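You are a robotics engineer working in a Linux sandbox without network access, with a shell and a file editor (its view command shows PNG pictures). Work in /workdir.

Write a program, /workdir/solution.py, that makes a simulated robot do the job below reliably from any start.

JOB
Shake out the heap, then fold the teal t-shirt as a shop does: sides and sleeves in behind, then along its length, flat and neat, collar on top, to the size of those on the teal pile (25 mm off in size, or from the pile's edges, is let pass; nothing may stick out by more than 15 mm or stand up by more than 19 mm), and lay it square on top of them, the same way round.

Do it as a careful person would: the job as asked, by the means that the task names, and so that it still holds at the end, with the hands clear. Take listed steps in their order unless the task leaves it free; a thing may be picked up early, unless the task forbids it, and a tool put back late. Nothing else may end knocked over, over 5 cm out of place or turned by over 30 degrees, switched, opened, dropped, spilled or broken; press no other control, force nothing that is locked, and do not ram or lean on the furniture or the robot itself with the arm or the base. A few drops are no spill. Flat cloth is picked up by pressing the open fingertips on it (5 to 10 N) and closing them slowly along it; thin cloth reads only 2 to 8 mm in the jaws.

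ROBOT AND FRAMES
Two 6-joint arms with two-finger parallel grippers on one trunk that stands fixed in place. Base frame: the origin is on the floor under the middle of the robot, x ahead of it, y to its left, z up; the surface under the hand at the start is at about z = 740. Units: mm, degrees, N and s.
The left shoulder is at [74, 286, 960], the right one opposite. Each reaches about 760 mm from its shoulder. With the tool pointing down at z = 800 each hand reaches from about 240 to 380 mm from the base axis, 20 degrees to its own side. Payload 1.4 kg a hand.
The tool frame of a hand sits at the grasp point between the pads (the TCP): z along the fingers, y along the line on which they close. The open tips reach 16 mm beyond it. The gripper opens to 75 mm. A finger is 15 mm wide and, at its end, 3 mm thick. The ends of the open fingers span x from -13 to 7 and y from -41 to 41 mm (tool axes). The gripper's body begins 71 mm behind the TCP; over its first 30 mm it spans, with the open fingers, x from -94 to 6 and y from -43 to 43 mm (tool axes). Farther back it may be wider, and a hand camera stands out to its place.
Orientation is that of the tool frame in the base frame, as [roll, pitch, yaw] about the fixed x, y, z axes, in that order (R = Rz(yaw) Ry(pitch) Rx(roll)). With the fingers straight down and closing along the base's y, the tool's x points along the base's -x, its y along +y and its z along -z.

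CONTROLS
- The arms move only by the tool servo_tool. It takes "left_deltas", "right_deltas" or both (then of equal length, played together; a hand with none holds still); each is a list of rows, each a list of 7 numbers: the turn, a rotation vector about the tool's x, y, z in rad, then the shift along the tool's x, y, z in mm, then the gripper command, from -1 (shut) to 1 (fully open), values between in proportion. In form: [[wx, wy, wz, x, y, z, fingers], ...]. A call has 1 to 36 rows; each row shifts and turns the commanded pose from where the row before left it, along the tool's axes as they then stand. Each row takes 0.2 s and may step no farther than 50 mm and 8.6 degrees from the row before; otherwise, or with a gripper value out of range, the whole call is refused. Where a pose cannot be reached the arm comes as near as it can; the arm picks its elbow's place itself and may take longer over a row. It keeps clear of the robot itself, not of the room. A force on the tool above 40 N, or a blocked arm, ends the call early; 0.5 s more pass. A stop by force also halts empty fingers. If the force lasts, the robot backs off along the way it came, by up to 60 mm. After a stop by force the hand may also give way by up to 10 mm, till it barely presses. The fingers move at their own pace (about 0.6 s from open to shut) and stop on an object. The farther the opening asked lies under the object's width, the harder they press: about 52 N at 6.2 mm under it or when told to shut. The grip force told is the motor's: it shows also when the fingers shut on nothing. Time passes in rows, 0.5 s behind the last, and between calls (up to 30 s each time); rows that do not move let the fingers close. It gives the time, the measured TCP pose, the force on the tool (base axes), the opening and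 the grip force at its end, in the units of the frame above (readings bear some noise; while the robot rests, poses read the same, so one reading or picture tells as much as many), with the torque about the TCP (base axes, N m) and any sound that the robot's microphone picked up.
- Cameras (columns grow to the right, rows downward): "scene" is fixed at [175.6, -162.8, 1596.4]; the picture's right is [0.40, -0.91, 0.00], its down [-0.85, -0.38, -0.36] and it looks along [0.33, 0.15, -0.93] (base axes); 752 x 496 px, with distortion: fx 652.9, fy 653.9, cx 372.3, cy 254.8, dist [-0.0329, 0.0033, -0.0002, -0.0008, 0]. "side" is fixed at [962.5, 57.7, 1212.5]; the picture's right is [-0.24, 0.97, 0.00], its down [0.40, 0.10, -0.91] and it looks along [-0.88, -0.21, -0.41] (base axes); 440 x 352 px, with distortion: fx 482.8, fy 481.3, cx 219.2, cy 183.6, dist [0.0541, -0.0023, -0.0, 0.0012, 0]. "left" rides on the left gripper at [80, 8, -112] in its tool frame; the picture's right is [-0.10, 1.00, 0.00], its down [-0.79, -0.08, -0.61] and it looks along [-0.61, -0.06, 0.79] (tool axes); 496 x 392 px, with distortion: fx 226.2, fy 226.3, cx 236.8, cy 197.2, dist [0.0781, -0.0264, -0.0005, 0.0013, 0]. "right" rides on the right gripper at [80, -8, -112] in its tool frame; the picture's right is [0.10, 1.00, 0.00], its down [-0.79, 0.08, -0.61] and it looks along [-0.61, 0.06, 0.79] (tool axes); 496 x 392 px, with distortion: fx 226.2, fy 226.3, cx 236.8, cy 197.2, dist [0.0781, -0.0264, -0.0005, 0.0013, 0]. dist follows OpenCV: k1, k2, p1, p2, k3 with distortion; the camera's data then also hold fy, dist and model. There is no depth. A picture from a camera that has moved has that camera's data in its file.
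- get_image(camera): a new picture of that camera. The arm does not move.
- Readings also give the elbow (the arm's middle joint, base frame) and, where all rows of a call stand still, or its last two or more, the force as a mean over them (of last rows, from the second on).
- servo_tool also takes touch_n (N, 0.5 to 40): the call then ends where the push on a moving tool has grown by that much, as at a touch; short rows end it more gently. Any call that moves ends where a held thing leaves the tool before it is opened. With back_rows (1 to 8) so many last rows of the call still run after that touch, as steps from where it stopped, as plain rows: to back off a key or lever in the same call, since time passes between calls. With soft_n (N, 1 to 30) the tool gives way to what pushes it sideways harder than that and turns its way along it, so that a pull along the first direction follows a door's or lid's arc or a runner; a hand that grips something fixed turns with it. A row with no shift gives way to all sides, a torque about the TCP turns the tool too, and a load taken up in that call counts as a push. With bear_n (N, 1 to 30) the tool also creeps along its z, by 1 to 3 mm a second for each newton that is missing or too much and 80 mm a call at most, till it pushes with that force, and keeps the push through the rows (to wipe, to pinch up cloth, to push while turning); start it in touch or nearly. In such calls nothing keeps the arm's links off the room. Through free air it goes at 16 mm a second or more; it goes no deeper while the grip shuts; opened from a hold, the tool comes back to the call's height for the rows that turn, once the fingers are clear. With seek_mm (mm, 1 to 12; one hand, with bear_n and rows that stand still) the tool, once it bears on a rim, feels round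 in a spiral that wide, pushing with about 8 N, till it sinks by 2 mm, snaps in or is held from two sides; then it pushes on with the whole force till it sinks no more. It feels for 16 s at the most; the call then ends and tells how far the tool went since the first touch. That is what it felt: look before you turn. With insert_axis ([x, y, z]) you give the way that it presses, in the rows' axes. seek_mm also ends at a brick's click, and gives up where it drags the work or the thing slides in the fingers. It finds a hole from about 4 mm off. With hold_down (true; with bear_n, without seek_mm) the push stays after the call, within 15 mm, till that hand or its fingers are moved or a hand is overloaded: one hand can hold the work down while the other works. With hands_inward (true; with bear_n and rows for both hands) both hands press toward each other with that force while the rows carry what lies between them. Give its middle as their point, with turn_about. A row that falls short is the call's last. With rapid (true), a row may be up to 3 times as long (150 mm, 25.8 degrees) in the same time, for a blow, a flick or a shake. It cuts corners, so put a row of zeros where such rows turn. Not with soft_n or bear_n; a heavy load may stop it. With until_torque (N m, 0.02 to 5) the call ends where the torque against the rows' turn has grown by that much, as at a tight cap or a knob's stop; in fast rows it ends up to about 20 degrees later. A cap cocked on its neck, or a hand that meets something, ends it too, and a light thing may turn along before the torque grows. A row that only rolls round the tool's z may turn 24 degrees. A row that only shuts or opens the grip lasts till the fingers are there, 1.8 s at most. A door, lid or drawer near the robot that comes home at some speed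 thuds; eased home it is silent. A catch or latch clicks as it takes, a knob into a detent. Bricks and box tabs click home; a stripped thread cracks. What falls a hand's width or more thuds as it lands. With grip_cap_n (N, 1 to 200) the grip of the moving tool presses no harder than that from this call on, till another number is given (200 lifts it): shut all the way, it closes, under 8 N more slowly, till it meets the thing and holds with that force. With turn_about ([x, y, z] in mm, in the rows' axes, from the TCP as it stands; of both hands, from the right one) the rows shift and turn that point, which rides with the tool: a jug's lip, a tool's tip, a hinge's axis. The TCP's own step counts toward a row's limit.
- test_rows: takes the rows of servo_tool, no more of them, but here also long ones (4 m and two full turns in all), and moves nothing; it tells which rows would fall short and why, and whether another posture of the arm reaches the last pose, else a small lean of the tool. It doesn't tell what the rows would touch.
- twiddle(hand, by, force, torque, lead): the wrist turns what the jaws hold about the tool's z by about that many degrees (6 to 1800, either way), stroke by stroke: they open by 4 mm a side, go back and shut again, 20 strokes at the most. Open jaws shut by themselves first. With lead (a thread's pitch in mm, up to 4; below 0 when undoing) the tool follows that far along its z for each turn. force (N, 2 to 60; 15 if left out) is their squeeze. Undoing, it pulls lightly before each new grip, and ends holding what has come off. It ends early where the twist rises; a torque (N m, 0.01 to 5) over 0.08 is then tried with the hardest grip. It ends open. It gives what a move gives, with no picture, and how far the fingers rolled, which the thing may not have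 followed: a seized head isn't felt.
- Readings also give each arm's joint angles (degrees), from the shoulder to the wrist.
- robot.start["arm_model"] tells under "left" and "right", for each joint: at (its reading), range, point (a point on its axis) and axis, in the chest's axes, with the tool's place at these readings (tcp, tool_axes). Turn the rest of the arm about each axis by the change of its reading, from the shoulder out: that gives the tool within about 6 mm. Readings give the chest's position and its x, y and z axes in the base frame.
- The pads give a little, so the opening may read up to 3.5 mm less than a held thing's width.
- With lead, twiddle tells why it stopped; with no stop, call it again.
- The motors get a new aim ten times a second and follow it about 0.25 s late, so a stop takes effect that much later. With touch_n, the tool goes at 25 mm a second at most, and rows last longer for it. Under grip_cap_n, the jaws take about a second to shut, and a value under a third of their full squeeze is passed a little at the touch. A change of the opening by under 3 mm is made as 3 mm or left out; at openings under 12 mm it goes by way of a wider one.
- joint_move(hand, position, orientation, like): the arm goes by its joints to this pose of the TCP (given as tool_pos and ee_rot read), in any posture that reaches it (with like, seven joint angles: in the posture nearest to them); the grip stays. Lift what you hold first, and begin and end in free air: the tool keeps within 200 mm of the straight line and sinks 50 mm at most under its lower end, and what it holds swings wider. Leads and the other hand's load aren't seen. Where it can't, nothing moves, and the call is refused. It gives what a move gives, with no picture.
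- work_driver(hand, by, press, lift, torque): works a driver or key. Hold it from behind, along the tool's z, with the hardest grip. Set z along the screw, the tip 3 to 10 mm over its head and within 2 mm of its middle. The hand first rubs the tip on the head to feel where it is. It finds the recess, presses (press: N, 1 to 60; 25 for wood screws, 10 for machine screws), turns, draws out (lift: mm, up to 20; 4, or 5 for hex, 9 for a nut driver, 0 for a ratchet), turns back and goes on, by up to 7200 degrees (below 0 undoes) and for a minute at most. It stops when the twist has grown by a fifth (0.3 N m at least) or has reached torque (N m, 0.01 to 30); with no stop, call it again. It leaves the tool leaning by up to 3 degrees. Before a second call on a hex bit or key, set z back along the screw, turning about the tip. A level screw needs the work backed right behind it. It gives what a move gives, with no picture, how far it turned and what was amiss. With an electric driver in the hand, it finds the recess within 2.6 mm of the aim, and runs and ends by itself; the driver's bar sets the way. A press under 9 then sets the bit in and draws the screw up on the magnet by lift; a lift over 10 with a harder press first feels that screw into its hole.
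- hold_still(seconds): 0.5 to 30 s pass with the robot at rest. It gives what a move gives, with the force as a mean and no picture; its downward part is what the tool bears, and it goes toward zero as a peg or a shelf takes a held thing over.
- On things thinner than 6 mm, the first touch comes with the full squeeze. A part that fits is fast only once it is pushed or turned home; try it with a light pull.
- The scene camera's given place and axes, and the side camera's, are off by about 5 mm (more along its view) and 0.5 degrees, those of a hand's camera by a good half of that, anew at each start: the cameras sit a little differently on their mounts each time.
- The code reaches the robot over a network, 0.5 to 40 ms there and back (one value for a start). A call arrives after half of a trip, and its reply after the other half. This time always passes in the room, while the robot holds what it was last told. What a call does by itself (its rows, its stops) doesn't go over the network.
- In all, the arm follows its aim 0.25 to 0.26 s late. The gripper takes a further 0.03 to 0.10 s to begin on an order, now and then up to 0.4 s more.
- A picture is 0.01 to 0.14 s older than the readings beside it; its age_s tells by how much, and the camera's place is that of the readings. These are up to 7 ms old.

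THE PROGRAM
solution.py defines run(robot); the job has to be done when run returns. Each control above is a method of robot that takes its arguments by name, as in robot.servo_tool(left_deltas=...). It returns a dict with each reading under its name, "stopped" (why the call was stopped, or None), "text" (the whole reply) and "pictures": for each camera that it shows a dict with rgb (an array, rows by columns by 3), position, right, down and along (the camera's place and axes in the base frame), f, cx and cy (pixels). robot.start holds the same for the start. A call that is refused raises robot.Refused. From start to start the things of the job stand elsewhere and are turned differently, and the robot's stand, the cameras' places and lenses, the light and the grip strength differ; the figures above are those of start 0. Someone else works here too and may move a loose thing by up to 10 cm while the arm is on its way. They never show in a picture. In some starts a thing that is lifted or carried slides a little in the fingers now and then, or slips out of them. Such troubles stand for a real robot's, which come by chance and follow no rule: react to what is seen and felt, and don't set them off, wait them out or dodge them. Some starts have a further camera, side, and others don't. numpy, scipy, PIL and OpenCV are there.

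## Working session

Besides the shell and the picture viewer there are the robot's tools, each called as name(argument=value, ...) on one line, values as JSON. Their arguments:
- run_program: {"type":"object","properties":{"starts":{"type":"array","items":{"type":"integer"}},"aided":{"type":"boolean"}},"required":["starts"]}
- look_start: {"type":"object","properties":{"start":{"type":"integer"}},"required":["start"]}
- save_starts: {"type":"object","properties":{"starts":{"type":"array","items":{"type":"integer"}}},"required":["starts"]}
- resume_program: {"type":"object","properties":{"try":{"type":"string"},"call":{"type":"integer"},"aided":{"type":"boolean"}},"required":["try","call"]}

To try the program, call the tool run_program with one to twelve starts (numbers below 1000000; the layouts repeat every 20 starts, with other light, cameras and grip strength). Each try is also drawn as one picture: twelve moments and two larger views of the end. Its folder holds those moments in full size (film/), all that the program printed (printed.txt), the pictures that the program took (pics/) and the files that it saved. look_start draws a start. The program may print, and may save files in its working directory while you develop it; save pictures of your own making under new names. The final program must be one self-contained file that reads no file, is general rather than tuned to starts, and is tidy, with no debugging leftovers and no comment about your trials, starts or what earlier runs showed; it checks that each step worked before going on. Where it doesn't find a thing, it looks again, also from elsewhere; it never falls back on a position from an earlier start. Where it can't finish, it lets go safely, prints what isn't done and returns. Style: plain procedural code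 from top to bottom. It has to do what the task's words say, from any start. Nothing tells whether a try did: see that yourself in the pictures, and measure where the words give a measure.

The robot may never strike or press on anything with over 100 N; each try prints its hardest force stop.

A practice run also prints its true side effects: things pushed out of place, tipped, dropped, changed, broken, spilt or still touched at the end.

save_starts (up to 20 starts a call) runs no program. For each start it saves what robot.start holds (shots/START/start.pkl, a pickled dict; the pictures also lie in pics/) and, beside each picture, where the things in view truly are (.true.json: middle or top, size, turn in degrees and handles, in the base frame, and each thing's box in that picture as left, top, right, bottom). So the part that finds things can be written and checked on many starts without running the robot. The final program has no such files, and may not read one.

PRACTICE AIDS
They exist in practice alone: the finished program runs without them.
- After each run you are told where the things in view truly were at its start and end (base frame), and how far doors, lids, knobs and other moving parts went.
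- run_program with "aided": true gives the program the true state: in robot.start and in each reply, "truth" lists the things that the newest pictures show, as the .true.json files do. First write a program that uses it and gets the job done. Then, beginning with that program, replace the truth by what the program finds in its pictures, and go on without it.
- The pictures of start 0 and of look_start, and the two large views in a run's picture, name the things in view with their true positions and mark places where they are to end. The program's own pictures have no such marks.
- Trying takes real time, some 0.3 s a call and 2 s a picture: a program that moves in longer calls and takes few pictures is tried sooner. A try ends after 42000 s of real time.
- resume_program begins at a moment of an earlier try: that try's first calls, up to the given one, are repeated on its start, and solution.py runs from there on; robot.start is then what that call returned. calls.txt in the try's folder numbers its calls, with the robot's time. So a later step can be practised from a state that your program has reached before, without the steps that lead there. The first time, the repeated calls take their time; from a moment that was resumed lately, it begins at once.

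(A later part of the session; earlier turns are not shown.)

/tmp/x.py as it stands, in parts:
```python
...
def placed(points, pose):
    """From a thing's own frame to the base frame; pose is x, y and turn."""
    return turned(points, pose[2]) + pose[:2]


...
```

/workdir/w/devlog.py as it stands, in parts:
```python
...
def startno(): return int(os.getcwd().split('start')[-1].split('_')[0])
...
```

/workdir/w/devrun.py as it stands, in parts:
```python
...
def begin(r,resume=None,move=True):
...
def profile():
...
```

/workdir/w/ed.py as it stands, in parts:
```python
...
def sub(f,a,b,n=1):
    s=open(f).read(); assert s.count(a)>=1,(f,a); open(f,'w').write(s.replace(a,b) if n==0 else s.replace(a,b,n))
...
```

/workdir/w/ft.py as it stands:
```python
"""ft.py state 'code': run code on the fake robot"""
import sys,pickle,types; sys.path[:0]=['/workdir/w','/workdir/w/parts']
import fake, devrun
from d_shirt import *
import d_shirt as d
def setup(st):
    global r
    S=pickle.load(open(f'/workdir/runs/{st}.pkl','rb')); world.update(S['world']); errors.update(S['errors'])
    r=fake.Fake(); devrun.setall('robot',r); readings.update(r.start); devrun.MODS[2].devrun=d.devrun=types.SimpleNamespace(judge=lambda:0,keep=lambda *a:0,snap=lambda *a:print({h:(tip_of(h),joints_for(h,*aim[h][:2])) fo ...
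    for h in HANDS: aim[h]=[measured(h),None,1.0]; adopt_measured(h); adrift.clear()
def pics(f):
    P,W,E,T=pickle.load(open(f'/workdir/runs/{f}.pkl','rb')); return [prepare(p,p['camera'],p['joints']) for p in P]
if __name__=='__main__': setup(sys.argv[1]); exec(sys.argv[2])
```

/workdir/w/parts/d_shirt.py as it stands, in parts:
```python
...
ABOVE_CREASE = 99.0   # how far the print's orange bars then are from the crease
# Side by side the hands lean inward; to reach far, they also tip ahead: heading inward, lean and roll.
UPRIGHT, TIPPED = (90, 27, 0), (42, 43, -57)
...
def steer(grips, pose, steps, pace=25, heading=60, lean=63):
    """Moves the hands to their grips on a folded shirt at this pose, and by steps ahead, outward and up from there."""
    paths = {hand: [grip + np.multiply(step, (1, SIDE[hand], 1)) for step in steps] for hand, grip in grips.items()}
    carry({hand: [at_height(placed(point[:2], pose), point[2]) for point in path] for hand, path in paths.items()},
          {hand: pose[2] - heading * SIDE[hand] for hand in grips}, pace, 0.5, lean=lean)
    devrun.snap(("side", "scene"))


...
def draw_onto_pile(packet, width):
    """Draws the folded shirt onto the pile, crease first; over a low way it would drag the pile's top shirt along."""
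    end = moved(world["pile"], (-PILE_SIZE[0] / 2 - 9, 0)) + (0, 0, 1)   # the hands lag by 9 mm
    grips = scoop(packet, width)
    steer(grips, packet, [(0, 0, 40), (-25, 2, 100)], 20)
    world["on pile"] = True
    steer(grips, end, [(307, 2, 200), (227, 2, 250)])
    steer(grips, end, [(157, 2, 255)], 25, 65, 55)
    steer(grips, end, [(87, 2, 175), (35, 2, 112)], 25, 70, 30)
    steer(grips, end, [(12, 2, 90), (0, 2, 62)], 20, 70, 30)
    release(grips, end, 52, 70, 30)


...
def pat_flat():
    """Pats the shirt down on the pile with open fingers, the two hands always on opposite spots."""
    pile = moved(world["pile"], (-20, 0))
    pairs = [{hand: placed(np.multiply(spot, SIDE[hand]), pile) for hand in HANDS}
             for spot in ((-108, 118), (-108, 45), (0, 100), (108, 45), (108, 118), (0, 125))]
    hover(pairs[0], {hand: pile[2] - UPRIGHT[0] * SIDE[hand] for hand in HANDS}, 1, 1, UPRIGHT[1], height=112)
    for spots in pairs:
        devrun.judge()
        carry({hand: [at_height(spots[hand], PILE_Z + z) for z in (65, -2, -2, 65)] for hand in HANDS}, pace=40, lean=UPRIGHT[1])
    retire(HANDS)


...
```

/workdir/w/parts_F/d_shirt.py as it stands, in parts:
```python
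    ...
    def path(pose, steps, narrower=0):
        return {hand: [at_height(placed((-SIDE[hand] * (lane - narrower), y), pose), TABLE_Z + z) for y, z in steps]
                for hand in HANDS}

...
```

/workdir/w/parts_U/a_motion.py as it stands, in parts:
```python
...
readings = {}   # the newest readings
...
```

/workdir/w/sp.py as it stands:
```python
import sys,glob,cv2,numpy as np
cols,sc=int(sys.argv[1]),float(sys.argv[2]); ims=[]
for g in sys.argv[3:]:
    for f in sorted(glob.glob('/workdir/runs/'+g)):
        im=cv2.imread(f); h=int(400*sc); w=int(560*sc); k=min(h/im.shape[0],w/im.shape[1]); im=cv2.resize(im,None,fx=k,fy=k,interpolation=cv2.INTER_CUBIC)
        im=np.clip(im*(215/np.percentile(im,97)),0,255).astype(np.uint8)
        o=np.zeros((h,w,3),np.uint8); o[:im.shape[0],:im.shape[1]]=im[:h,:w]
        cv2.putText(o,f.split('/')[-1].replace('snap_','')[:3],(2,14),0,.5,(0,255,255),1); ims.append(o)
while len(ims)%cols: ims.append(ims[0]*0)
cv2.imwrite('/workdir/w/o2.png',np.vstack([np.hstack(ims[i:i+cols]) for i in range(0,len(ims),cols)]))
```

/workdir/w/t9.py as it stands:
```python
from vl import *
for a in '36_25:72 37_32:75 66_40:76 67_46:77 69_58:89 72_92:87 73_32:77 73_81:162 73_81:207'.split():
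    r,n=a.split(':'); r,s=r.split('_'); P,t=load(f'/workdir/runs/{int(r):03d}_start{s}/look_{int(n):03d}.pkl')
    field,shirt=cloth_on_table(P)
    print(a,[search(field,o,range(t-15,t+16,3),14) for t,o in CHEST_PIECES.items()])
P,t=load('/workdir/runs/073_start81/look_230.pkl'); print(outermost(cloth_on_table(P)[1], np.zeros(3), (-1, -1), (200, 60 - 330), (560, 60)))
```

```bash
cd /workdir && cat w/devlog.py; cat w/build.py; cat w/sum.sh; ls runs | tail -30; df -h /workdir
```

```text
import time,sys,os,numpy as np,json
class Tap:
    """logs every call of the robot"""
    def __init__(s,robot,core):
        s.r=robot; s.core=core; s.start=robot.start; s.Refused=robot.Refused; s.n=0; s.truth={}; s.note(robot.start); s.picn=0; s.hook=None
    def note(s,r):
        for t in r.get('truth',[]) or []:
            k=t['name']
            if k.startswith('folded'): k='pile' if t['centre'][2]>768 else 'pile2'
            s.truth[k]=t
    def T(s):
        t=s.truth.get('teal t-shirt')
        if t: print('    T',[[int(v) for v in c] for c in t['own_corners']],'neck',[int(v) for v in t['neck']],'open',t['lies_open'],'top',t['top_z'])
    def __getattr__(s,name):
        f=getattr(s.r,name)
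        def call(**k):
            t0=time.time(); r=f(**k); s.note(r)
            if name!='test_rows': s.n+=1
            if 'time_s' in r and name not in('get_image','test_rows'):
                n=len(k.get('left_deltas') or k.get('right_deltas') or [])
                o=f"#{s.n} {time.time()-t0:.0f}r {r['time_s']}s {n}{'R' if k.get('rapid') else ''} {r['stopped'] or ''}"
                for h in ('left','right'):
                    if h+'_deltas' in k or name!='servo_tool':
                        p=np.array(r[h+'_tool_pos']); g=lambda v:','.join('%.0f'%x for x in v)
                        o+=f" |{h[0]} {g(p)} e{g(p-s.core.aim[h][0])} F{g(r[h+'_contact_force'])} w{r[h+'_grip_width']}"
                for l in r['text'].split('\n'):
                    if 'out of reach' in l or 'leant' in l or 'sound' in l or 'heard' in l: o+='\n   !! '+l[:250]
                print(o)
                if s.core.holding and n>1: s.T()
                sys.stdout.flush()
                if s.hook: s.hook()
            return r
        return call
def startno(): return int(os.getcwd().split('start')[-1].split('_')[0])
def quiet(): sys.stdout=open('log.txt','w')
"""build.py [out]: joins the parts into one file without the debugging lines"""
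import re,sys,glob,ast
out=sys.argv[1] if len(sys.argv)>1 else '/workdir/solution.py'
T=[]
for f in sorted(glob.glob('/workdir/w/parts/?_*.py')):
    L=[l for l in open(f).read().split('\n') if not re.match(r'''from \w_\w+ import \*|\s*devrun\.|\s*print\(["']\w+["'],''',l)]
    T.append('\n'.join(L).strip('\n'))
s=open('/workdir/w/head.txt').read()+'\n\n\n'.join(T)+'\n'; open(out,'w').write(s); tree=ast.parse(s)
names=[n.id for n in ast.walk(tree) if isinstance(n,ast.Name) and isinstance(n.ctx,ast.Load)]
for n in ast.walk(tree):
    if isinstance(n,ast.FunctionDef):
        if n.name not in names and n.name!='run': print('unused def',n.name)
        ld={m.id for m in ast.walk(n) if isinstance(m,ast.Name) and isinstance(m.ctx,ast.Load)}
        for v in {m.id for m in ast.walk(n) if isinstance(m,ast.Name) and isinstance(m.ctx,ast.Store)}|{a.arg for a in n.args.args}:
            if v not in ld and v not in('_','robot'): print('unused',v,'in',n.name)
for n in tree.body:
    if isinstance(n,ast.Assign):
        for m in ast.walk(n.targets[0]):
            if isinstance(m,ast.Name) and m.id not in names: print('unused const',m.id)
print(len(s.split('\n')),'lines; longest',max(map(len,s.split('\n'))))
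for d in /workdir/runs/$1_*; do echo == $d; grep -v "^#\|^    T \[\[\|^LOOK\|^PEEK\|^lay\|^    board\|^  File\|^    [a-z~^]\|^room\|MARK late\|^  *~" $d/log.txt | sed 's/^CAL {.table.: array(\(.*\)), .board.*} /CAL \1 /' | cut -c1-${2:-260}; ls $d/look_* | sed 's/.*look_//;s/.pkl//' | tr '\n' ' '; echo; done
075_start97
076_start102
076_start115
077_start124
077_start130
078_start130
079_start133
079_start144
080_start148
080_start156
081_start159
081_start160
082_start0
082_start3
083_start165
083_start177
084_start180
084_start199
085_start203
085_start213
086_start203
087_start203
088_start211
088_start220
089_start224
089_start232
090_start249
090_start251
091_start243
091_start254
Filesystem      Size  Used Avail Use% Mounted on
/dev/vda        252G  6.0G   76G   8% /
```

```bash
cd /workdir/w && cat pb.py; python3 pb.py 091_start254 | tail -40; grep JUDGE ../runs/091_start243/log.txt | cut -c1-200; grep JUDGE ../runs/091_start254/log.txt | cut -c1-200
```

```text
from vl import *
fs=sorted(glob.glob(f'/workdir/runs/{sys.argv[1]}/st/*.pkl'),key=lambda f:int(f.split('/')[-1][:-4])); last=None
for f in fs:
    S=pickle.load(open(f,'rb')); t=S['truth']
    if 'pile' in t and 'shirt board' in t:
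        k=(t['pile']['centre'][:2],t['pile']['yaw']+90,t['shirt board']['centre'][:2],t['shirt board']['yaw']+90)
        if k!=last: print(S['n'],k)
        last=k
320 ([392.0, -311.0], 5.0, [401.0, -315.0], 4.0)
321 ([388.0, -272.0], 5.0, [397.0, -276.0], 4.0)
322 ([387.0, -232.0], 5.0, [395.0, -235.0], 4.0)
323 ([383.0, -184.0], 5.0, [391.0, -187.0], 4.0)
324 ([380.0, -134.0], 5.0, [388.0, -137.0], 4.0)
325 ([379.0, -112.0], 5.0, [388.0, -115.0], 4.0)
341 ([379.0, -110.0], 5.0, [388.0, -113.0], 4.0)
342 ([379.0, -91.0], 5.0, [387.0, -94.0], 4.0)
343 ([378.0, -60.0], 4.0, [386.0, -63.0], 3.0)
344 ([378.0, -25.0], 4.0, [386.0, -29.0], 3.0)
345 ([377.0, 15.0], 4.0, [386.0, 12.0], 2.0)
361 ([379.0, 19.0], 3.0, [387.0, 15.0], 2.0)
362 ([388.0, 32.0], 0.0, [396.0, 28.0], -2.0)
363 ([390.0, 37.0], -1.0, [398.0, 33.0], -3.0)
394 ([349.0, 41.0], -6.0, [398.0, 33.0], -3.0)
397 ([335.0, 44.0], -7.0, [398.0, 33.0], -3.0)
412 ([335.0, 45.0], -7.0, [398.0, 33.0], -3.0)
436 ([335.0, 44.0], -7.0, [398.0, 33.0], -3.0)
439 ([335.0, 45.0], -7.0, [398.0, 33.0], -3.0)
465 ([337.0, 39.0], -6.0, [400.0, 28.0], -2.0)
466 ([339.0, 19.0], -6.0, [402.0, 8.0], -2.0)
467 ([343.0, -8.0], -6.0, [406.0, -18.0], -2.0)
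468 ([348.0, -41.0], -6.0, [412.0, -52.0], -2.0)
469 ([354.0, -80.0], -6.0, [418.0, -91.0], -2.0)
470 ([361.0, -122.0], -6.0, [425.0, -133.0], -2.0)
471 ([368.0, -166.0], -7.0, [432.0, -178.0], -2.0)
472 ([372.0, -195.0], -7.0, [435.0, -207.0], -2.0)
491 ([373.0, -200.0], -7.0, [437.0, -211.0], -2.0)
492 ([380.0, -227.0], -6.0, [443.0, -237.0], -1.0)
493 ([388.0, -265.0], -5.0, [452.0, -275.0], -1.0)
494 ([398.0, -308.0], -4.0, [462.0, -317.0], 0.0)
495 ([408.0, -355.0], -3.0, [472.0, -363.0], 1.0)
496 ([410.0, -368.0], -3.0, [475.0, -376.0], 2.0)
512 ([411.0, -368.0], -3.0, [475.0, -375.0], 2.0)
513 ([412.0, -362.0], -2.0, [477.0, -369.0], 3.0)
514 ([418.0, -334.0], 1.0, [482.0, -338.0], 5.0)
531 ([418.0, -335.0], 1.0, [483.0, -338.0], 5.0)
532 ([428.0, -352.0], 3.0, [492.0, -352.0], 8.0)
533 ([445.0, -375.0], 9.0, [510.0, -369.0], 13.0)
534 ([446.0, -375.0], 9.0, [510.0, -370.0], 13.0)
JUDGE corners [[158, 126, 11], [-170, 138, 27], [-187, -139, 11], [147, -132, 19]] neck [178, 18, 2] middle [-27, 2, 12] top 42.0 own [[114, 86, 8], [49, -27, 6], [2, -8, 5], [-42, 24, 7]] pile in boa
JUDGE corners [[157, 127, 12], [-175, 138, 8], [-187, -139, 11], [142, -139, 7]] neck [177, 18, 2] middle [-27, 2, 12] top 38.0 own [[114, 86, 8], [49, -27, 6], [2, -8, 5], [-42, 24, 7]] pile in board
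JUDGE corners [[157, 127, 12], [-176, 138, 8], [-187, -139, 11], [142, -139, 7]] neck [176, 18, 2] middle [-27, 2, 12] top 38.0 own [[113, 86, 8], [49, -26, 6], [2, -8, 5], [-42, 24, 7]] pile in board
JUDGE corners [[155, 128, 13], [-176, 139, 7], [-187, -139, 12], [142, -139, 7]] neck [176, 18, 2] middle [-27, 2, 12] top 35.0 own [[113, 86, 8], [49, -26, 6], [2, -8, 5], [-42, 24, 7]] pile in board
JUDGE corners [[155, 125, 14], [-176, 139, 7], [-188, -137, 15], [142, -139, 7]] neck [176, 18, 2] middle [-27, 2, 11] top 35.0 own [[113, 86, 8], [49, -26, 6], [2, -8, 5], [-42, 24, 7]] pile in board
JUDGE corners [[155, 124, 15], [-176, 139, 7], [-192, -137, 7], [142, -139, 7]] neck [176, 18, 2] middle [-27, 2, 11] top 34.0 own [[113, 86, 8], [49, -27, 6], [2, -8, 5], [-43, 24, 7]] pile in board 
JUDGE corners [[155, 125, 14], [-176, 139, 7], [-192, -137, 7], [142, -139, 7]] neck [175, 18, 2] middle [-27, 2, 11] top 33.0 own [[113, 85, 8], [49, -27, 6], [2, -8, 5], [-43, 24, 7]] pile in board 
JUDGE corners [[156, 124, 14], [-176, 139, 7], [-192, -137, 7], [142, -139, 7]] neck [176, 18, 2] middle [-27, 2, 11] top 33.0 own [[113, 86, 8], [49, -27, 6], [2, -8, 5], [-42, 24, 7]] pile in board 
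JUDGE corners [[-142, 120, 10], [-113, -146, 14], [195, -122, 2], [193, 147, -8]] neck [214, 24, -18] middle [33, 4, 10] top 35.0 own [[141, 55, 7], [121, -46, 4], [130, 40, 13], [74, -8, 4]] pile in 
JUDGE corners [[-143, 120, 6], [-113, -146, 14], [194, -121, -5], [191, 147, -8]] neck [214, 25, -18] middle [33, 4, 10] top 33.0 own [[141, 55, 7], [121, -46, 4], [130, 40, 13], [74, -8, 4]] pile in 
JUDGE corners [[-144, 120, 7], [-113, -145, 14], [194, -120, -5], [191, 148, -8]] neck [213, 26, -18] middle [33, 5, 9] top 32.0 own [[141, 56, 7], [121, -46, 4], [129, 41, 13], [73, -7, 4]] pile in b
JUDGE corners [[-143, 121, 7], [-113, -145, 14], [194, -119, -5], [191, 148, -8]] neck [213, 26, -18] middle [33, 5, 9] top 32.0 own [[141, 56, 7], [121, -46, 4], [129, 41, 13], [73, -7, 4]] pile in b
JUDGE corners [[-143, 121, 7], [-113, -143, 17], [194, -120, -5], [191, 148, -8]] neck [213, 26, -18] middle [33, 5, 9] top 33.0 own [[141, 56, 7], [121, -46, 4], [129, 41, 12], [73, -7, 4]] pile in b
JUDGE corners [[-143, 120, 7], [-117, -146, 11], [194, -121, -5], [190, 148, -11]] neck [214, 25, -18] middle [33, 4, 9] top 32.0 own [[141, 55, 7], [122, -47, 4], [129, 40, 12], [74, -8, 4]] pile in 
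JUDGE corners [[-142, 121, 8], [-117, -146, 11], [194, -121, -5], [190, 148, -12]] neck [214, 25, -18] middle [33, 4, 9] top 32.0 own [[141, 55, 7], [122, -47, 4], [129, 40, 12], [74, -8, 4]] pile in 
JUDGE corners [[190, 147, -13], [-141, 124, 8], [-119, -144, 11], [192, -123, -5]] neck [212, 24, -18] middle [32, 4, 9] top 32.0 own [[141, 55, 7], [120, -46, 4], [129, 40, 12], [73, -8, 4]] pile in 
```

```bash
cd /workdir/w && ls ../runs/091_start254/snap_3[89]* ../runs/091_start254/snap_40*; python3 sp.py 3 1 '091_start254/snap_39*.png' '091_start254/snap_40[0-2]*.png'
```

```text
../runs/091_start254/snap_385_side.png
../runs/091_start254/snap_386_scene.png
../runs/091_start254/snap_388_side.png
../runs/091_start254/snap_389_scene.png
../runs/091_start254/snap_392_side.png
../runs/091_start254/snap_393_scene.png
../runs/091_start254/snap_395_side.png
../runs/091_start254/snap_396_scene.png
../runs/091_start254/snap_398_side.png
../runs/091_start254/snap_399_scene.png
../runs/091_start254/snap_401_side.png
../runs/091_start254/snap_402_scene.png
../runs/091_start254/snap_405_side.png
../runs/091_start254/snap_406_scene.png
../runs/091_start254/snap_409_side.png
```

View /workdir/w/o2.png

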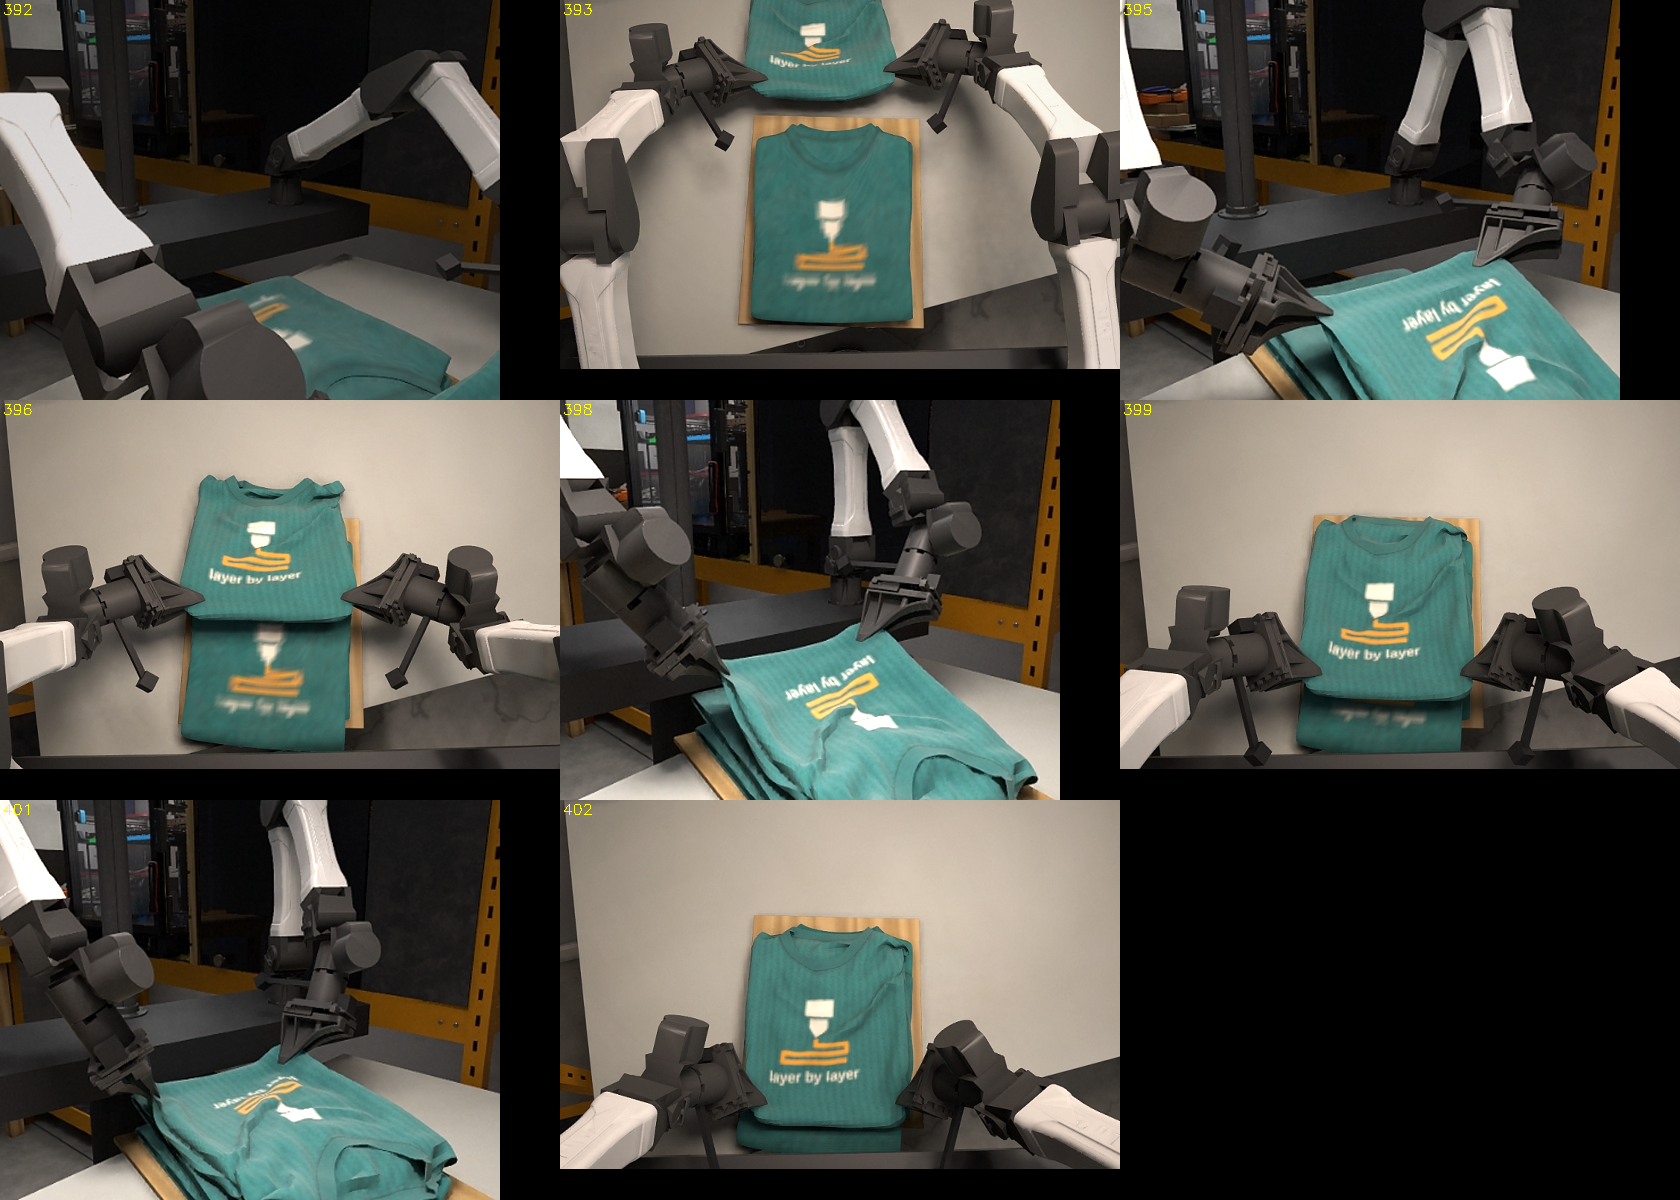

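```bash
cd /workdir && cat > w/tm.py <<'E'
import sys,glob,re
for pat in sys.argv[1:]:
  for d in sorted(glob.glob(f'/workdir/runs/{pat}_*')):
    try: L=open(d+'/log.txt').read().split('\n')
    except: continue
    o=[];t0=None;sim=0;ls=0;lt=0
    for l in L:
        m=re.match(r'#\d+ (\d+)r ([\d.]+)s',l)
        if m: sim=float(m[2])
        m=re.match(r'MARK (\w+) \d+ (\d+):(\d+):(\d+)',l)
        if m:
            t=int(m[2])*3600+int(m[3])*60+int(m[4])
            if t0 is None: t0=t; lt=t; ls=sim; continue
            dt=(t-lt)%86400; o.append(f"{m[1][:10]} {dt/60:.0f}m/{dt/max(sim-ls,.1):.0f}x"); lt=t; ls=sim
    print(d[-12:],' | '.join(o))
E
python3 w/tm.py 083 084 085 088 089 090 091
```

```text
083_start165 make_room 1m/1x | take_heap 2m/7x | take_shoul 10m/10x | take_one_s 11m/15x | fold_sides 3m/7x | late 0m/0x | swing_roun 2m/6x | fold_lengt 8m/10x | push_away 6m/10x | stack 9m/6x | scan2 0m/2x | put_board_ 4m/4x
083_start177 make_room 1m/2x | take_heap 1m/4x | take_shoul 10m/11x | take_one_s 10m/13x | fold_sides 3m/7x | late 0m/0x | swing_roun 2m/6x | fold_lengt 7m/11x | make_room 0m/2x | take_heap 1m/4x
084_start180 make_room 1m/1x | take_heap 1m/4x | take_shoul 10m/11x | take_one_s 9m/11x | fold_secon 3m/6x | late 0m/0x | swing_roun 1m/5x | fold_lengt 8m/11x | push_away 6m/11x
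084_start199 make_room 1m/1x | take_heap 2m/5x | take_shoul 10m/10x | take_one_s 9m/11x | fold_secon 3m/6x | late 0m/0x | swing_roun 2m/5x | fold_lengt 7m/11x | push_away 6m/10x | make_room 1m/2x | take_heap 3m/9x
085_start203 make_room 0m/1x | take_heap 1m/3x | take_shoul 10m/10x | take_one_s 8m/10x | fold_secon 2m/5x | late 0m/0x | swing_roun 2m/5x | fold_lengt 8m/11x | push_away 7m/6x | stack 11m/6x | check_pile 0m/2x | scan2 0m/0x | put_board_ 11m/4x
085_start213 make_room 2m/1x | take_heap 2m/5x | make_room 8m/8x | take_heap 1m/3x | take_shoul 11m/8x | take_one_s 8m/9x | fold_secon 6m/6x | late 0m/0x | swing_roun 2m/5x | fold_lengt 10m/14x | push_away 6m/10x
088_start211 make_room 1m/2x | take_heap 2m/7x | take_shoul 11m/12x | take_one_s 11m/13x | fold_secon 4m/7x | late 0m/0x | swing_roun 2m/6x
088_start220 make_room 1m/1x | take_heap 1m/4x | take_shoul 12m/12x | take_one_s 10m/12x | fold_secon 4m/8x | late 0m/0x | swing_roun 2m/6x | make_room 1m/2x | take_heap 1m/4x
089_start224 make_room 1m/2x | take_heap 2m/8x | take_shoul 25m/22x | take_one_s 14m/16x | fold_secon 7m/15x | late 0m/0x | swing_roun 4m/11x | fold_lengt 15m/21x | push_away 12m/19x
089_start232 make_room 2m/2x | take_heap 2m/7x | take_shoul 22m/21x | take_one_s 13m/15x | fold_secon 6m/13x | late 0m/0x | swing_roun 3m/10x | fold_lengt 17m/22x | push_away 15m/20x | stack 19m/7x | scan2 1m/2x | put_board_ 17m/12x
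090_start249 make_room 1m/2x | take_heap 4m/12x | take_shoul 25m/26x | take_one_s 17m/21x | fold_secon 6m/11x | swing_roun 3m/9x | fold_lengt 15m/20x | make_room 1m/2x | take_heap 2m/7x
090_start251 make_room 1m/2x | take_heap 2m/7x | take_shoul 23m/26x | take_one_s 19m/23x | fold_secon 6m/11x | swing_roun 3m/9x | fold_lengt 15m/20x | make_room 1m/2x | take_heap 2m/7x
091_start243 make_room 1m/2x | take_heap 2m/7x | take_shoul 18m/16x | take_one_s 16m/20x | fold_secon 5m/11x | swing_roun 3m/9x | fold_lengt 16m/21x | push_away 11m/15x | stack 14m/7x | pat_flat 3m/6x | check_pile 0m/2x | put_board_ 7m/5x
091_start254 make_room 1m/2x | take_heap 4m/12x | take_shoul 28m/19x | take_one_s 16m/20x | fold_secon 6m/13x | swing_roun 4m/11x | fold_lengt 16m/21x | push_away 12m/16x | stack 12m/5x | pat_flat 3m/5x | check_pile 0m/2x | put_board_ 9m/5x
```

```bash
cd /workdir/w && cp -r parts parts_V && cat ed.py && cat /tmp/t9.py && PYTHONPATH=. python3 - <<'E'
from ed import *
sub(D,'''    pairs = [{hand: placed(np.multiply(spot, SIDE[hand]), pile) for hand in HANDS}
             for spot in ((-108, 118), (-108, 45), (0, 100), (108, 45), (108, 118), (0, 125))]
''','''    pairs = [{"left": placed((x, left), pile), "right": placed((-x, right), pile)} for x, left, right in
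             ((-108, 118, -118), (-108, 45, -45), (0, 128, -48), (108, 45, -45), (108, 118, -118), (0, 48, -128))]
''')
sub(D,'''    steer(grips, end, [(307, 2, 200), (227, 2, 250)])
    steer(grips, end, [(157, 2, 255)], 25, 65, 55)
    steer(grips, end, [(87, 2, 175), (35, 2, 112)], 25, 70, 30)
''','''    steer(grips, end, [(307, 2, HIGH - 50), (227, 2, HIGH)])
    steer(grips, end, [(157, 2, HIGH)], 25, 65, 55)
    steer(grips, end, [(87, 2, HIGH / 2 + 50), (35, 2, 112)], 25, 70, 30)
''')
sub(D,'''# Side by side the hands lean''','''HIGH = 225.0   # how high the crease is carried on its way onto the pile
# Side by side the hands lean''')
E
cd /workdir && python3 w/ft.py 077_start130/st/116 "$(cat /tmp/t9.py)" | tail -20
```

```text
import re
def sub(f,a,b,n=1):
    s=open(f).read(); assert s.count(a)>=1,(f,a); open(f,'w').write(s.replace(a,b) if n==0 else s.replace(a,b,n))
def fn(f,name,text):
    s=open(f).read(); m=re.search(r'^def %s\(.*?(\n\n\n|\Z)'%name,s,flags=re.S|re.M); assert m,(f,name)
    open(f,'w').write(s[:m.start()]+(text.strip('\n')+('\n\n\n' if m.end()<len(s) else '\n') if text else '')+s[m.end():])
A,B,C,D=['/workdir/w/parts/'+n+'.py' for n in('a_motion','b_see','c_hands','d_shirt')]
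import glob,re,c_hands,sc
d.devrun.keep=lambda *a:0; d.devrun.judge=lambda:d.devrun.snap(); V=1
d.devrun.snap=lambda *a:V and print('   ',*[(tip_of(h),np.array(stance(h))) for h in HANDS])
def setw(f): W,E=pickle.load(open(f'runs/{f}.pkl','rb'))[1:3]; world.update(W); errors.update(E); holding.clear(); d.look=lambda *a:pics(f)
for a,b in (('089_start224/look_274','089_start224/look_342'),('089_start232/look_289','089_start232/look_392'),('083_start165/look_240','083_start165/look_283')):
    setw(a); d.move_board=lambda g,*a:(print(g),setw(b)); stack(); print('pat'); pat_flat()
setw('089_start224/look_044'); find_board(d.look()); take_heap(); d.devrun.snap()
grips {'left': array([ 34. , 109.5, 724. ]), 'right': array([  34. , -109.5,  724. ])}
    (array([590.3, 124.6, 824. ]), array([-49.6,  60. ])) (array([630.3, -94.8, 824. ]), array([70.4, 60. ]))
    (array([460.2, 128.1, 949. ]), array([-62.6,  60. ])) (array([449.9, -94.6, 949. ]), array([57.4, 60. ]))
    (array([390.3, 131.4, 949. ]), array([-67.6,  60. ])) (array([380. , -91.4, 949. ]), array([62.4, 60. ]))
    (array([268.4, 137. , 836. ]), array([-72.6,  36. ])) (array([258.1, -85.8, 836. ]), array([67.4, 36. ]))
    (array([233.4, 138.6, 786. ]), array([-77.6,  24. ])) (array([223.2, -84.2, 786. ]), array([72.4, 24. ]))
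    (array([233.4, 138.6, 786. ]), array([-77.6,  24. ])) (array([ 228.1, -150.5,  836. ]), array([82.4, 27. ]))
    (array([233.4, 138.6, 786. ]), array([-77.6,  24. ])) (array([228.9, -67.4, 774. ]), array([77.4, 18. ]))
    (array([244.4, 204.2, 836. ]), array([-77.6,  21. ])) (array([228.9, -67.4, 774. ]), array([77.4, 18. ]))
    (array([244.4, 204.2, 836. ]), array([-77.6,  21. ])) (array([228.9, -67.4, 836. ]), array([72.4, 24. ]))
    (array([ 414. ,  228.3, 1004. ]), array([-70.,  27.])) (array([ 414. , -170.7, 1004. ]), array([70., 27.]))
pat
    (array([268.7, 142.3, 852. ]), array([-93.6,  27. ])) (array([ 469.3, -106.9,  852. ]), array([86.4, 27. ]))
    (array([268.7, 142.3, 852. ]), array([-93.6,  27. ])) (array([ 469.3, -106.9,  852. ]), array([86.4, 27. ]))
    (array([264. ,  69.4, 852. ]), array([-103.6,   30. ])) (array([473.9, -34.1, 852. ]), array([86.4, 27. ]))
    (array([377.1, 145.4, 852. ]), array([-103.6,   30. ])) (array([365.9, -30.2, 852. ]), array([86.4, 27. ]))
   CLASH? 19 body body 1 [405. 120. 870.] [342. -38. 861.]
    (array([479.6,  55.7, 852. ]), array([-103.6,   30. ])) (array([258.3, -20.4, 852. ]), array([86.4, 27. ]))
    (array([484.2, 128.6, 852. ]), array([-103.6,   30. ])) (array([253.7, -93.2, 852. ]), array([86.4, 27. ]))
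    (array([ 339.6,  259.5, 1096.8]), array([-5.5, 29.2])) (array([ 405.7, -654.6, 1140. ]), array([-30.,  48.]))
```

```bash
cd /workdir/w && PYTHONPATH=. python3 - <<'E'
from ed import *
sub(D,'''    pairs = [{"left": placed((x, left), pile), "right": placed((-x, right), pile)} for x, left, right in
             ((-108, 118, -118), (-108, 45, -45), (0, 128, -48), (108, 45, -45), (108, 118, -118), (0, 48, -128))]
''','''    pairs = [{"left": placed((x, left), pile), "right": placed((-x, right), pile)} for x, left, right in PATS]
''')
sub(D,'''# Side by side the hands lean''','''# Where the shirt is patted: how far ahead the left hand is and the right one back, and how far to the left each is.
PATS = ((-108, 118, -118), (-108, 45, -45), (0, 105, -105), (108, 45, -45), (108, 118, -118), (20, 130, -55), (20, 55, -130))
# Side by side the hands lean''')
E
cd /workdir && python3 w/ft.py 077_start130/st/116 "$(cat /tmp/t9.py)" | grep -i "clash\|error\|trouble\|^pat"; grep -n -i -B8 -A3 "clash" w/*.py | head -70
```

```text
pat
pat
pat
w/fake.py-19-        import caps; worst=(999,)
w/fake.py-20-        for i in range(len(k.get('left_deltas') or k.get('right_deltas'))):
w/fake.py-21-          worst=min(worst,caps.clearance(*[joints_for(h,*s.p[h][:2]) for h in HANDS])+(i,s.p['left'][0].round(),s.p['right'][0].round()),key=lambda w:w[0])
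w/fake.py-22-          for h in HANDS:
w/fake.py-23-            for row in k.get(h+'_deltas',[])[i:i+1]:
w/fake.py-24-                assert np.linalg.norm(row[3:6])<(150 if rapid else 50) and np.degrees(np.linalg.norm(row[:3]))<(25.8 if rapid else 8.6),row
w/fake.py-25-                p,A,g=s.p[h]; s.p[h]=[p+A@row[3:6],A@Rotation.from_rotvec(row[:3]).as_matrix(),row[6]]
w/fake.py-26-                q=joints_for(h,*s.p[h][:2]); assert np.linalg.norm(pose_for(h,q)[0]-s.p[h][0])<.5 and (q>JOINT_LOW-4).all() and (q<JOINT_HIGH+4).all(),(h,q)
w/fake.py:27:        if worst[0]<30: print('   CLASH?',round(worst[0]),*worst[1:])
w/fake.py-28-        s.t+=.5+.2*len(k.get('left_deltas') or k.get('right_deltas')); return s.rd()
```

```bash
cd /workdir && cat > w/drv_six.py <<'E'
import sys; sys.path.insert(0,'/workdir/w')
import devrun, time, traceback
import d_shirt as d
T0=time.time(); so=d.shake_out; sn=devrun.snap; pf=d.pat_flat; first=[1]
NO=devrun.devlog.startno()
def limited(m):
    assert time.time()-T0<150*60,'dev limit'
    t,s=time.time(),d.readings['time_s']; r=so(m); ratio=(time.time()-t)/(d.readings['time_s']-s); print('RATIO',ratio)
    if first and first.pop(): assert ratio<{261:55,267:55,278:70,282:70}.get(NO,999),'too slow'
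    return r
def pat_flat():
    pf(); devrun.profile()
d.shake_out=limited; d.pat_flat=pat_flat; d.HIGH={274:200,176:200,261:200}.get(NO,245)
devrun.snap=lambda cams=(): sn(cams)
def run(r):
    try:
        R=devrun.begin(r,move=False); d.run(R); print('END',time.strftime('%H:%M:%S'))
    except Exception: traceback.print_exc(file=sys.stdout)
    sys.stdout.flush()
E
cp w/drv_six.py solution.py; python3 w/build.py /tmp/b.py; rm -rf w/parts_V; cp -r w/parts w/parts_V
```

```text
1460 lines; longest 137
```

run_program(starts=[261,267,278,282,176,274], aided=false)

```text
start 261: the program ran to its end; ended at 735 s after 628 calls; force stops 0; side effects: shirt board was pushed out of place; shop shirt is still touched; picture: runs/092_start261/film.png
truly, at the start (base frame, mm): teal t-shirt middle [451.0, -127.0, 784.0], its own corners (two of the hem, then the upper outer ends) [[447.0, -221.0, 744.0], [434.0, -114.0, 742.0], [566.0, -222.0, 752.0], [383.0, -187.0, 741.0]], the middle of its top edge [497.0, -22.0, 745.0], 12% lying open; folded teal t-shirt middle [357.0, -501.0, 777.0], turned -97.0 degrees; folded teal t-shirt middle [362.0, -507.0, 758.0], turned -100.0 degrees; shirt board middle [364.0, -506.0, 744.0], turned -99.0 degrees
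truly, at the end (base frame, mm): teal t-shirt middle [634.0, -9.0, 746.0], its own corners (two of the hem, then the upper outer ends) [[718.0, -403.0, 741.0], [453.0, -170.0, 742.0], [727.0, 312.0, 734.0], [385.0, -100.0, 750.0]], the middle of its top edge [544.0, 241.0, 742.0], 57% lying open; shirt board middle [350.0, -598.0, 744.0], turned -91.0 degrees; folded teal t-shirt middle [348.0, -600.0, 758.0], turned -93.0 degrees; folded teal t-shirt middle [343.0, -594.0, 777.0], turned -90.0 degrees; smoked cupboard door middle [-28.0, 483.0, 1228.0], turned to 0.0 degrees (shut 0.0, open 110.0)
truly, parts that move: smoked cupboard door turns from 0 (shut) to 110 (open) degrees: 0 at the start, 0 to 0 on the way, 0 at the end

start 267: the program ran to its end; ended at 587 s after 501 calls; force stops 0; side effects: none; picture: runs/092_start267/film.png
truly, at the start (base frame, mm): teal t-shirt middle [452.0, -151.0, 784.0], its own corners (two of the hem, then the upper outer ends) [[442.0, -245.0, 744.0], [436.0, -137.0, 742.0], [560.0, -255.0, 752.0], [380.0, -207.0, 741.0]], the middle of its top edge [505.0, -50.0, 745.0], 12% lying open; folded teal t-shirt middle [326.0, -578.0, 777.0], turned -88.0 degrees; folded teal t-shirt middle [333.0, -583.0, 758.0], turned -90.0 degrees; shirt board middle [334.0, -582.0, 744.0], turned -89.0 degrees
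truly, at the end (base frame, mm): teal t-shirt middle [305.0, -574.0, 797.0], its own corners (two of the hem, then the upper outer ends) [[405.0, -548.0, 796.0], [415.0, -647.0, 793.0], [365.0, -548.0, 809.0], [358.0, -560.0, 798.0]], the middle of its top edge [505.0, -570.0, 789.0], 32% lying open; smoked cupboard door middle [16.0, 490.0, 1228.0], turned to 0.0 degrees (shut 0.0, open 110.0); folded teal t-shirt middle [321.0, -576.0, 777.0], turned -91.0 degrees; folded teal t-shirt middle [327.0, -583.0, 758.0], turned -93.0 degrees
truly, parts that move: smoked cupboard door turns from 0 (shut) to 110 (open) degrees: 0 at the start, 0 to 0 on the way, 0 at the end

start 278: the program ran to its end; ended at 1315 s after 1136 calls; force stops 0; side effects: shirt board was pushed out of place; shop shirt is still touched; picture: runs/092_start278/film.png
truly, at the start (base frame, mm): teal t-shirt middle [512.0, 26.0, 784.0], its own corners (two of the hem, then the upper outer ends) [[488.0, 117.0, 744.0], [533.0, 19.0, 742.0], [375.0, 83.0, 752.0], [559.0, 105.0, 741.0]], the middle of its top edge [501.0, -87.0, 745.0], 12% lying open
truly, at the end (base frame, mm): teal t-shirt middle [389.0, -595.0, 912.0], its own corners (two of the hem, then the upper outer ends) [[450.0, -510.0, 797.0], [457.0, -647.0, 797.0], [418.0, -587.0, 1071.0], [454.0, -563.0, 815.0]], the middle of its top edge [474.0, -589.0, 1106.0], 19% lying open; folded teal t-shirt middle [365.0, -592.0, 777.0], turned -94.0 degrees; folded teal t-shirt middle [372.0, -597.0, 758.0], turned -96.0 degrees; shirt board middle [375.0, -594.0, 744.0], turned -95.0 degrees
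truly, parts that move: smoked cupboard door turns from 0 (shut) to 110 (open) degrees: 0 at the start, 0 to 0 on the way, 0 at the end

start 282: the program ran to its end; ended at 551 s after 479 calls; force stops 0; side effects: none; picture: runs/092_start282/film.png
truly, at the start (base frame, mm): teal t-shirt middle [505.0, -103.0, 784.0], its own corners (two of the hem, then the upper outer ends) [[503.0, -9.0, 744.0], [523.0, -115.0, 742.0], [385.0, -15.0, 752.0], [569.0, -38.0, 741.0]], the middle of its top edge [466.0, -210.0, 745.0], 12% lying open
truly, at the end (base frame, mm): teal t-shirt middle [373.0, -517.0, 798.0], its own corners (two of the hem, then the upper outer ends) [[478.0, -453.0, 794.0], [469.0, -558.0, 793.0], [447.0, -501.0, 796.0], [420.0, -534.0, 798.0]], the middle of its top edge [573.0, -479.0, 789.0], 32% lying open; folded teal t-shirt middle [391.0, -518.0, 777.0], turned -86.0 degrees; folded teal t-shirt middle [397.0, -524.0, 758.0], turned -89.0 degrees; shirt board middle [399.0, -521.0, 744.0], turned -87.0 degrees

start 176: the program ran to its end; ended at 1170 s after 1025 calls; force stops 0; side effects: shirt board was pushed out of place; shop shirt is still touched; picture: runs/092_start176/film.png
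truly, at the start (base frame, mm): teal t-shirt middle [531.0, -40.0, 784.0], its own corners (two of the hem, then the upper outer ends) [[519.0, 53.0, 744.0], [550.0, -50.0, 742.0], [402.0, 34.0, 752.0], [587.0, 31.0, 741.0]], the middle of its top edge [504.0, -151.0, 745.0], 12% lying open; folded teal t-shirt middle [469.0, -468.0, 777.0], turned -96.0 degrees; folded teal t-shirt middle [475.0, -474.0, 758.0], turned -99.0 degrees; shirt board middle [477.0, -473.0, 744.0], turned -97.0 degrees
truly, at the end (base frame, mm): teal t-shirt middle [402.0, -593.0, 915.0], its own corners (two of the hem, then the upper outer ends) [[469.0, -510.0, 797.0], [471.0, -641.0, 793.0], [414.0, -572.0, 1072.0], [449.0, -536.0, 818.0]], the middle of its top edge [492.0, -604.0, 1089.0], 19% lying open; folded teal t-shirt middle [374.0, -597.0, 777.0], turned -90.0 degrees; folded teal t-shirt middle [380.0, -604.0, 758.0], turned -93.0 degrees; shirt board middle [382.0, -598.0, 744.0], turned -91.0 degrees
truly, parts that move: smoked cupboard door turns from 0 (shut) to 110 (open) degrees: 0 at the start, 0 to 0 on the way, 0 at the end

start 274: the program ran to its end; ended at 572 s after 506 calls; force stops 0; side effects: none; picture: runs/092_start274/film.png
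truly, at the start (base frame, mm): teal t-shirt middle [478.0, 39.0, 784.0], its own corners (two of the hem, then the upper outer ends) [[506.0, -50.0, 744.0], [457.0, 46.0, 742.0], [618.0, -11.0, 752.0], [435.0, -41.0, 741.0]], the middle of its top edge [484.0, 153.0, 745.0], 12% lying open; folded teal t-shirt middle [510.0, -378.0, 777.0], turned -79.0 degrees
truly, at the end (base frame, mm): teal t-shirt middle [476.0, -363.0, 798.0], its own corners (two of the hem, then the upper outer ends) [[582.0, -276.0, 799.0], [560.0, -417.0, 793.0], [608.0, -333.0, 789.0], [455.0, -353.0, 804.0]], the middle of its top edge [658.0, -285.0, 789.0], 31% lying open; folded teal t-shirt middle [509.0, -372.0, 777.0], turned -79.0 degrees; folded teal t-shirt middle [516.0, -377.0, 758.0], turned -82.0 degrees; shirt board middle [517.0, -375.0, 744.0], turned -80.0 degrees
```

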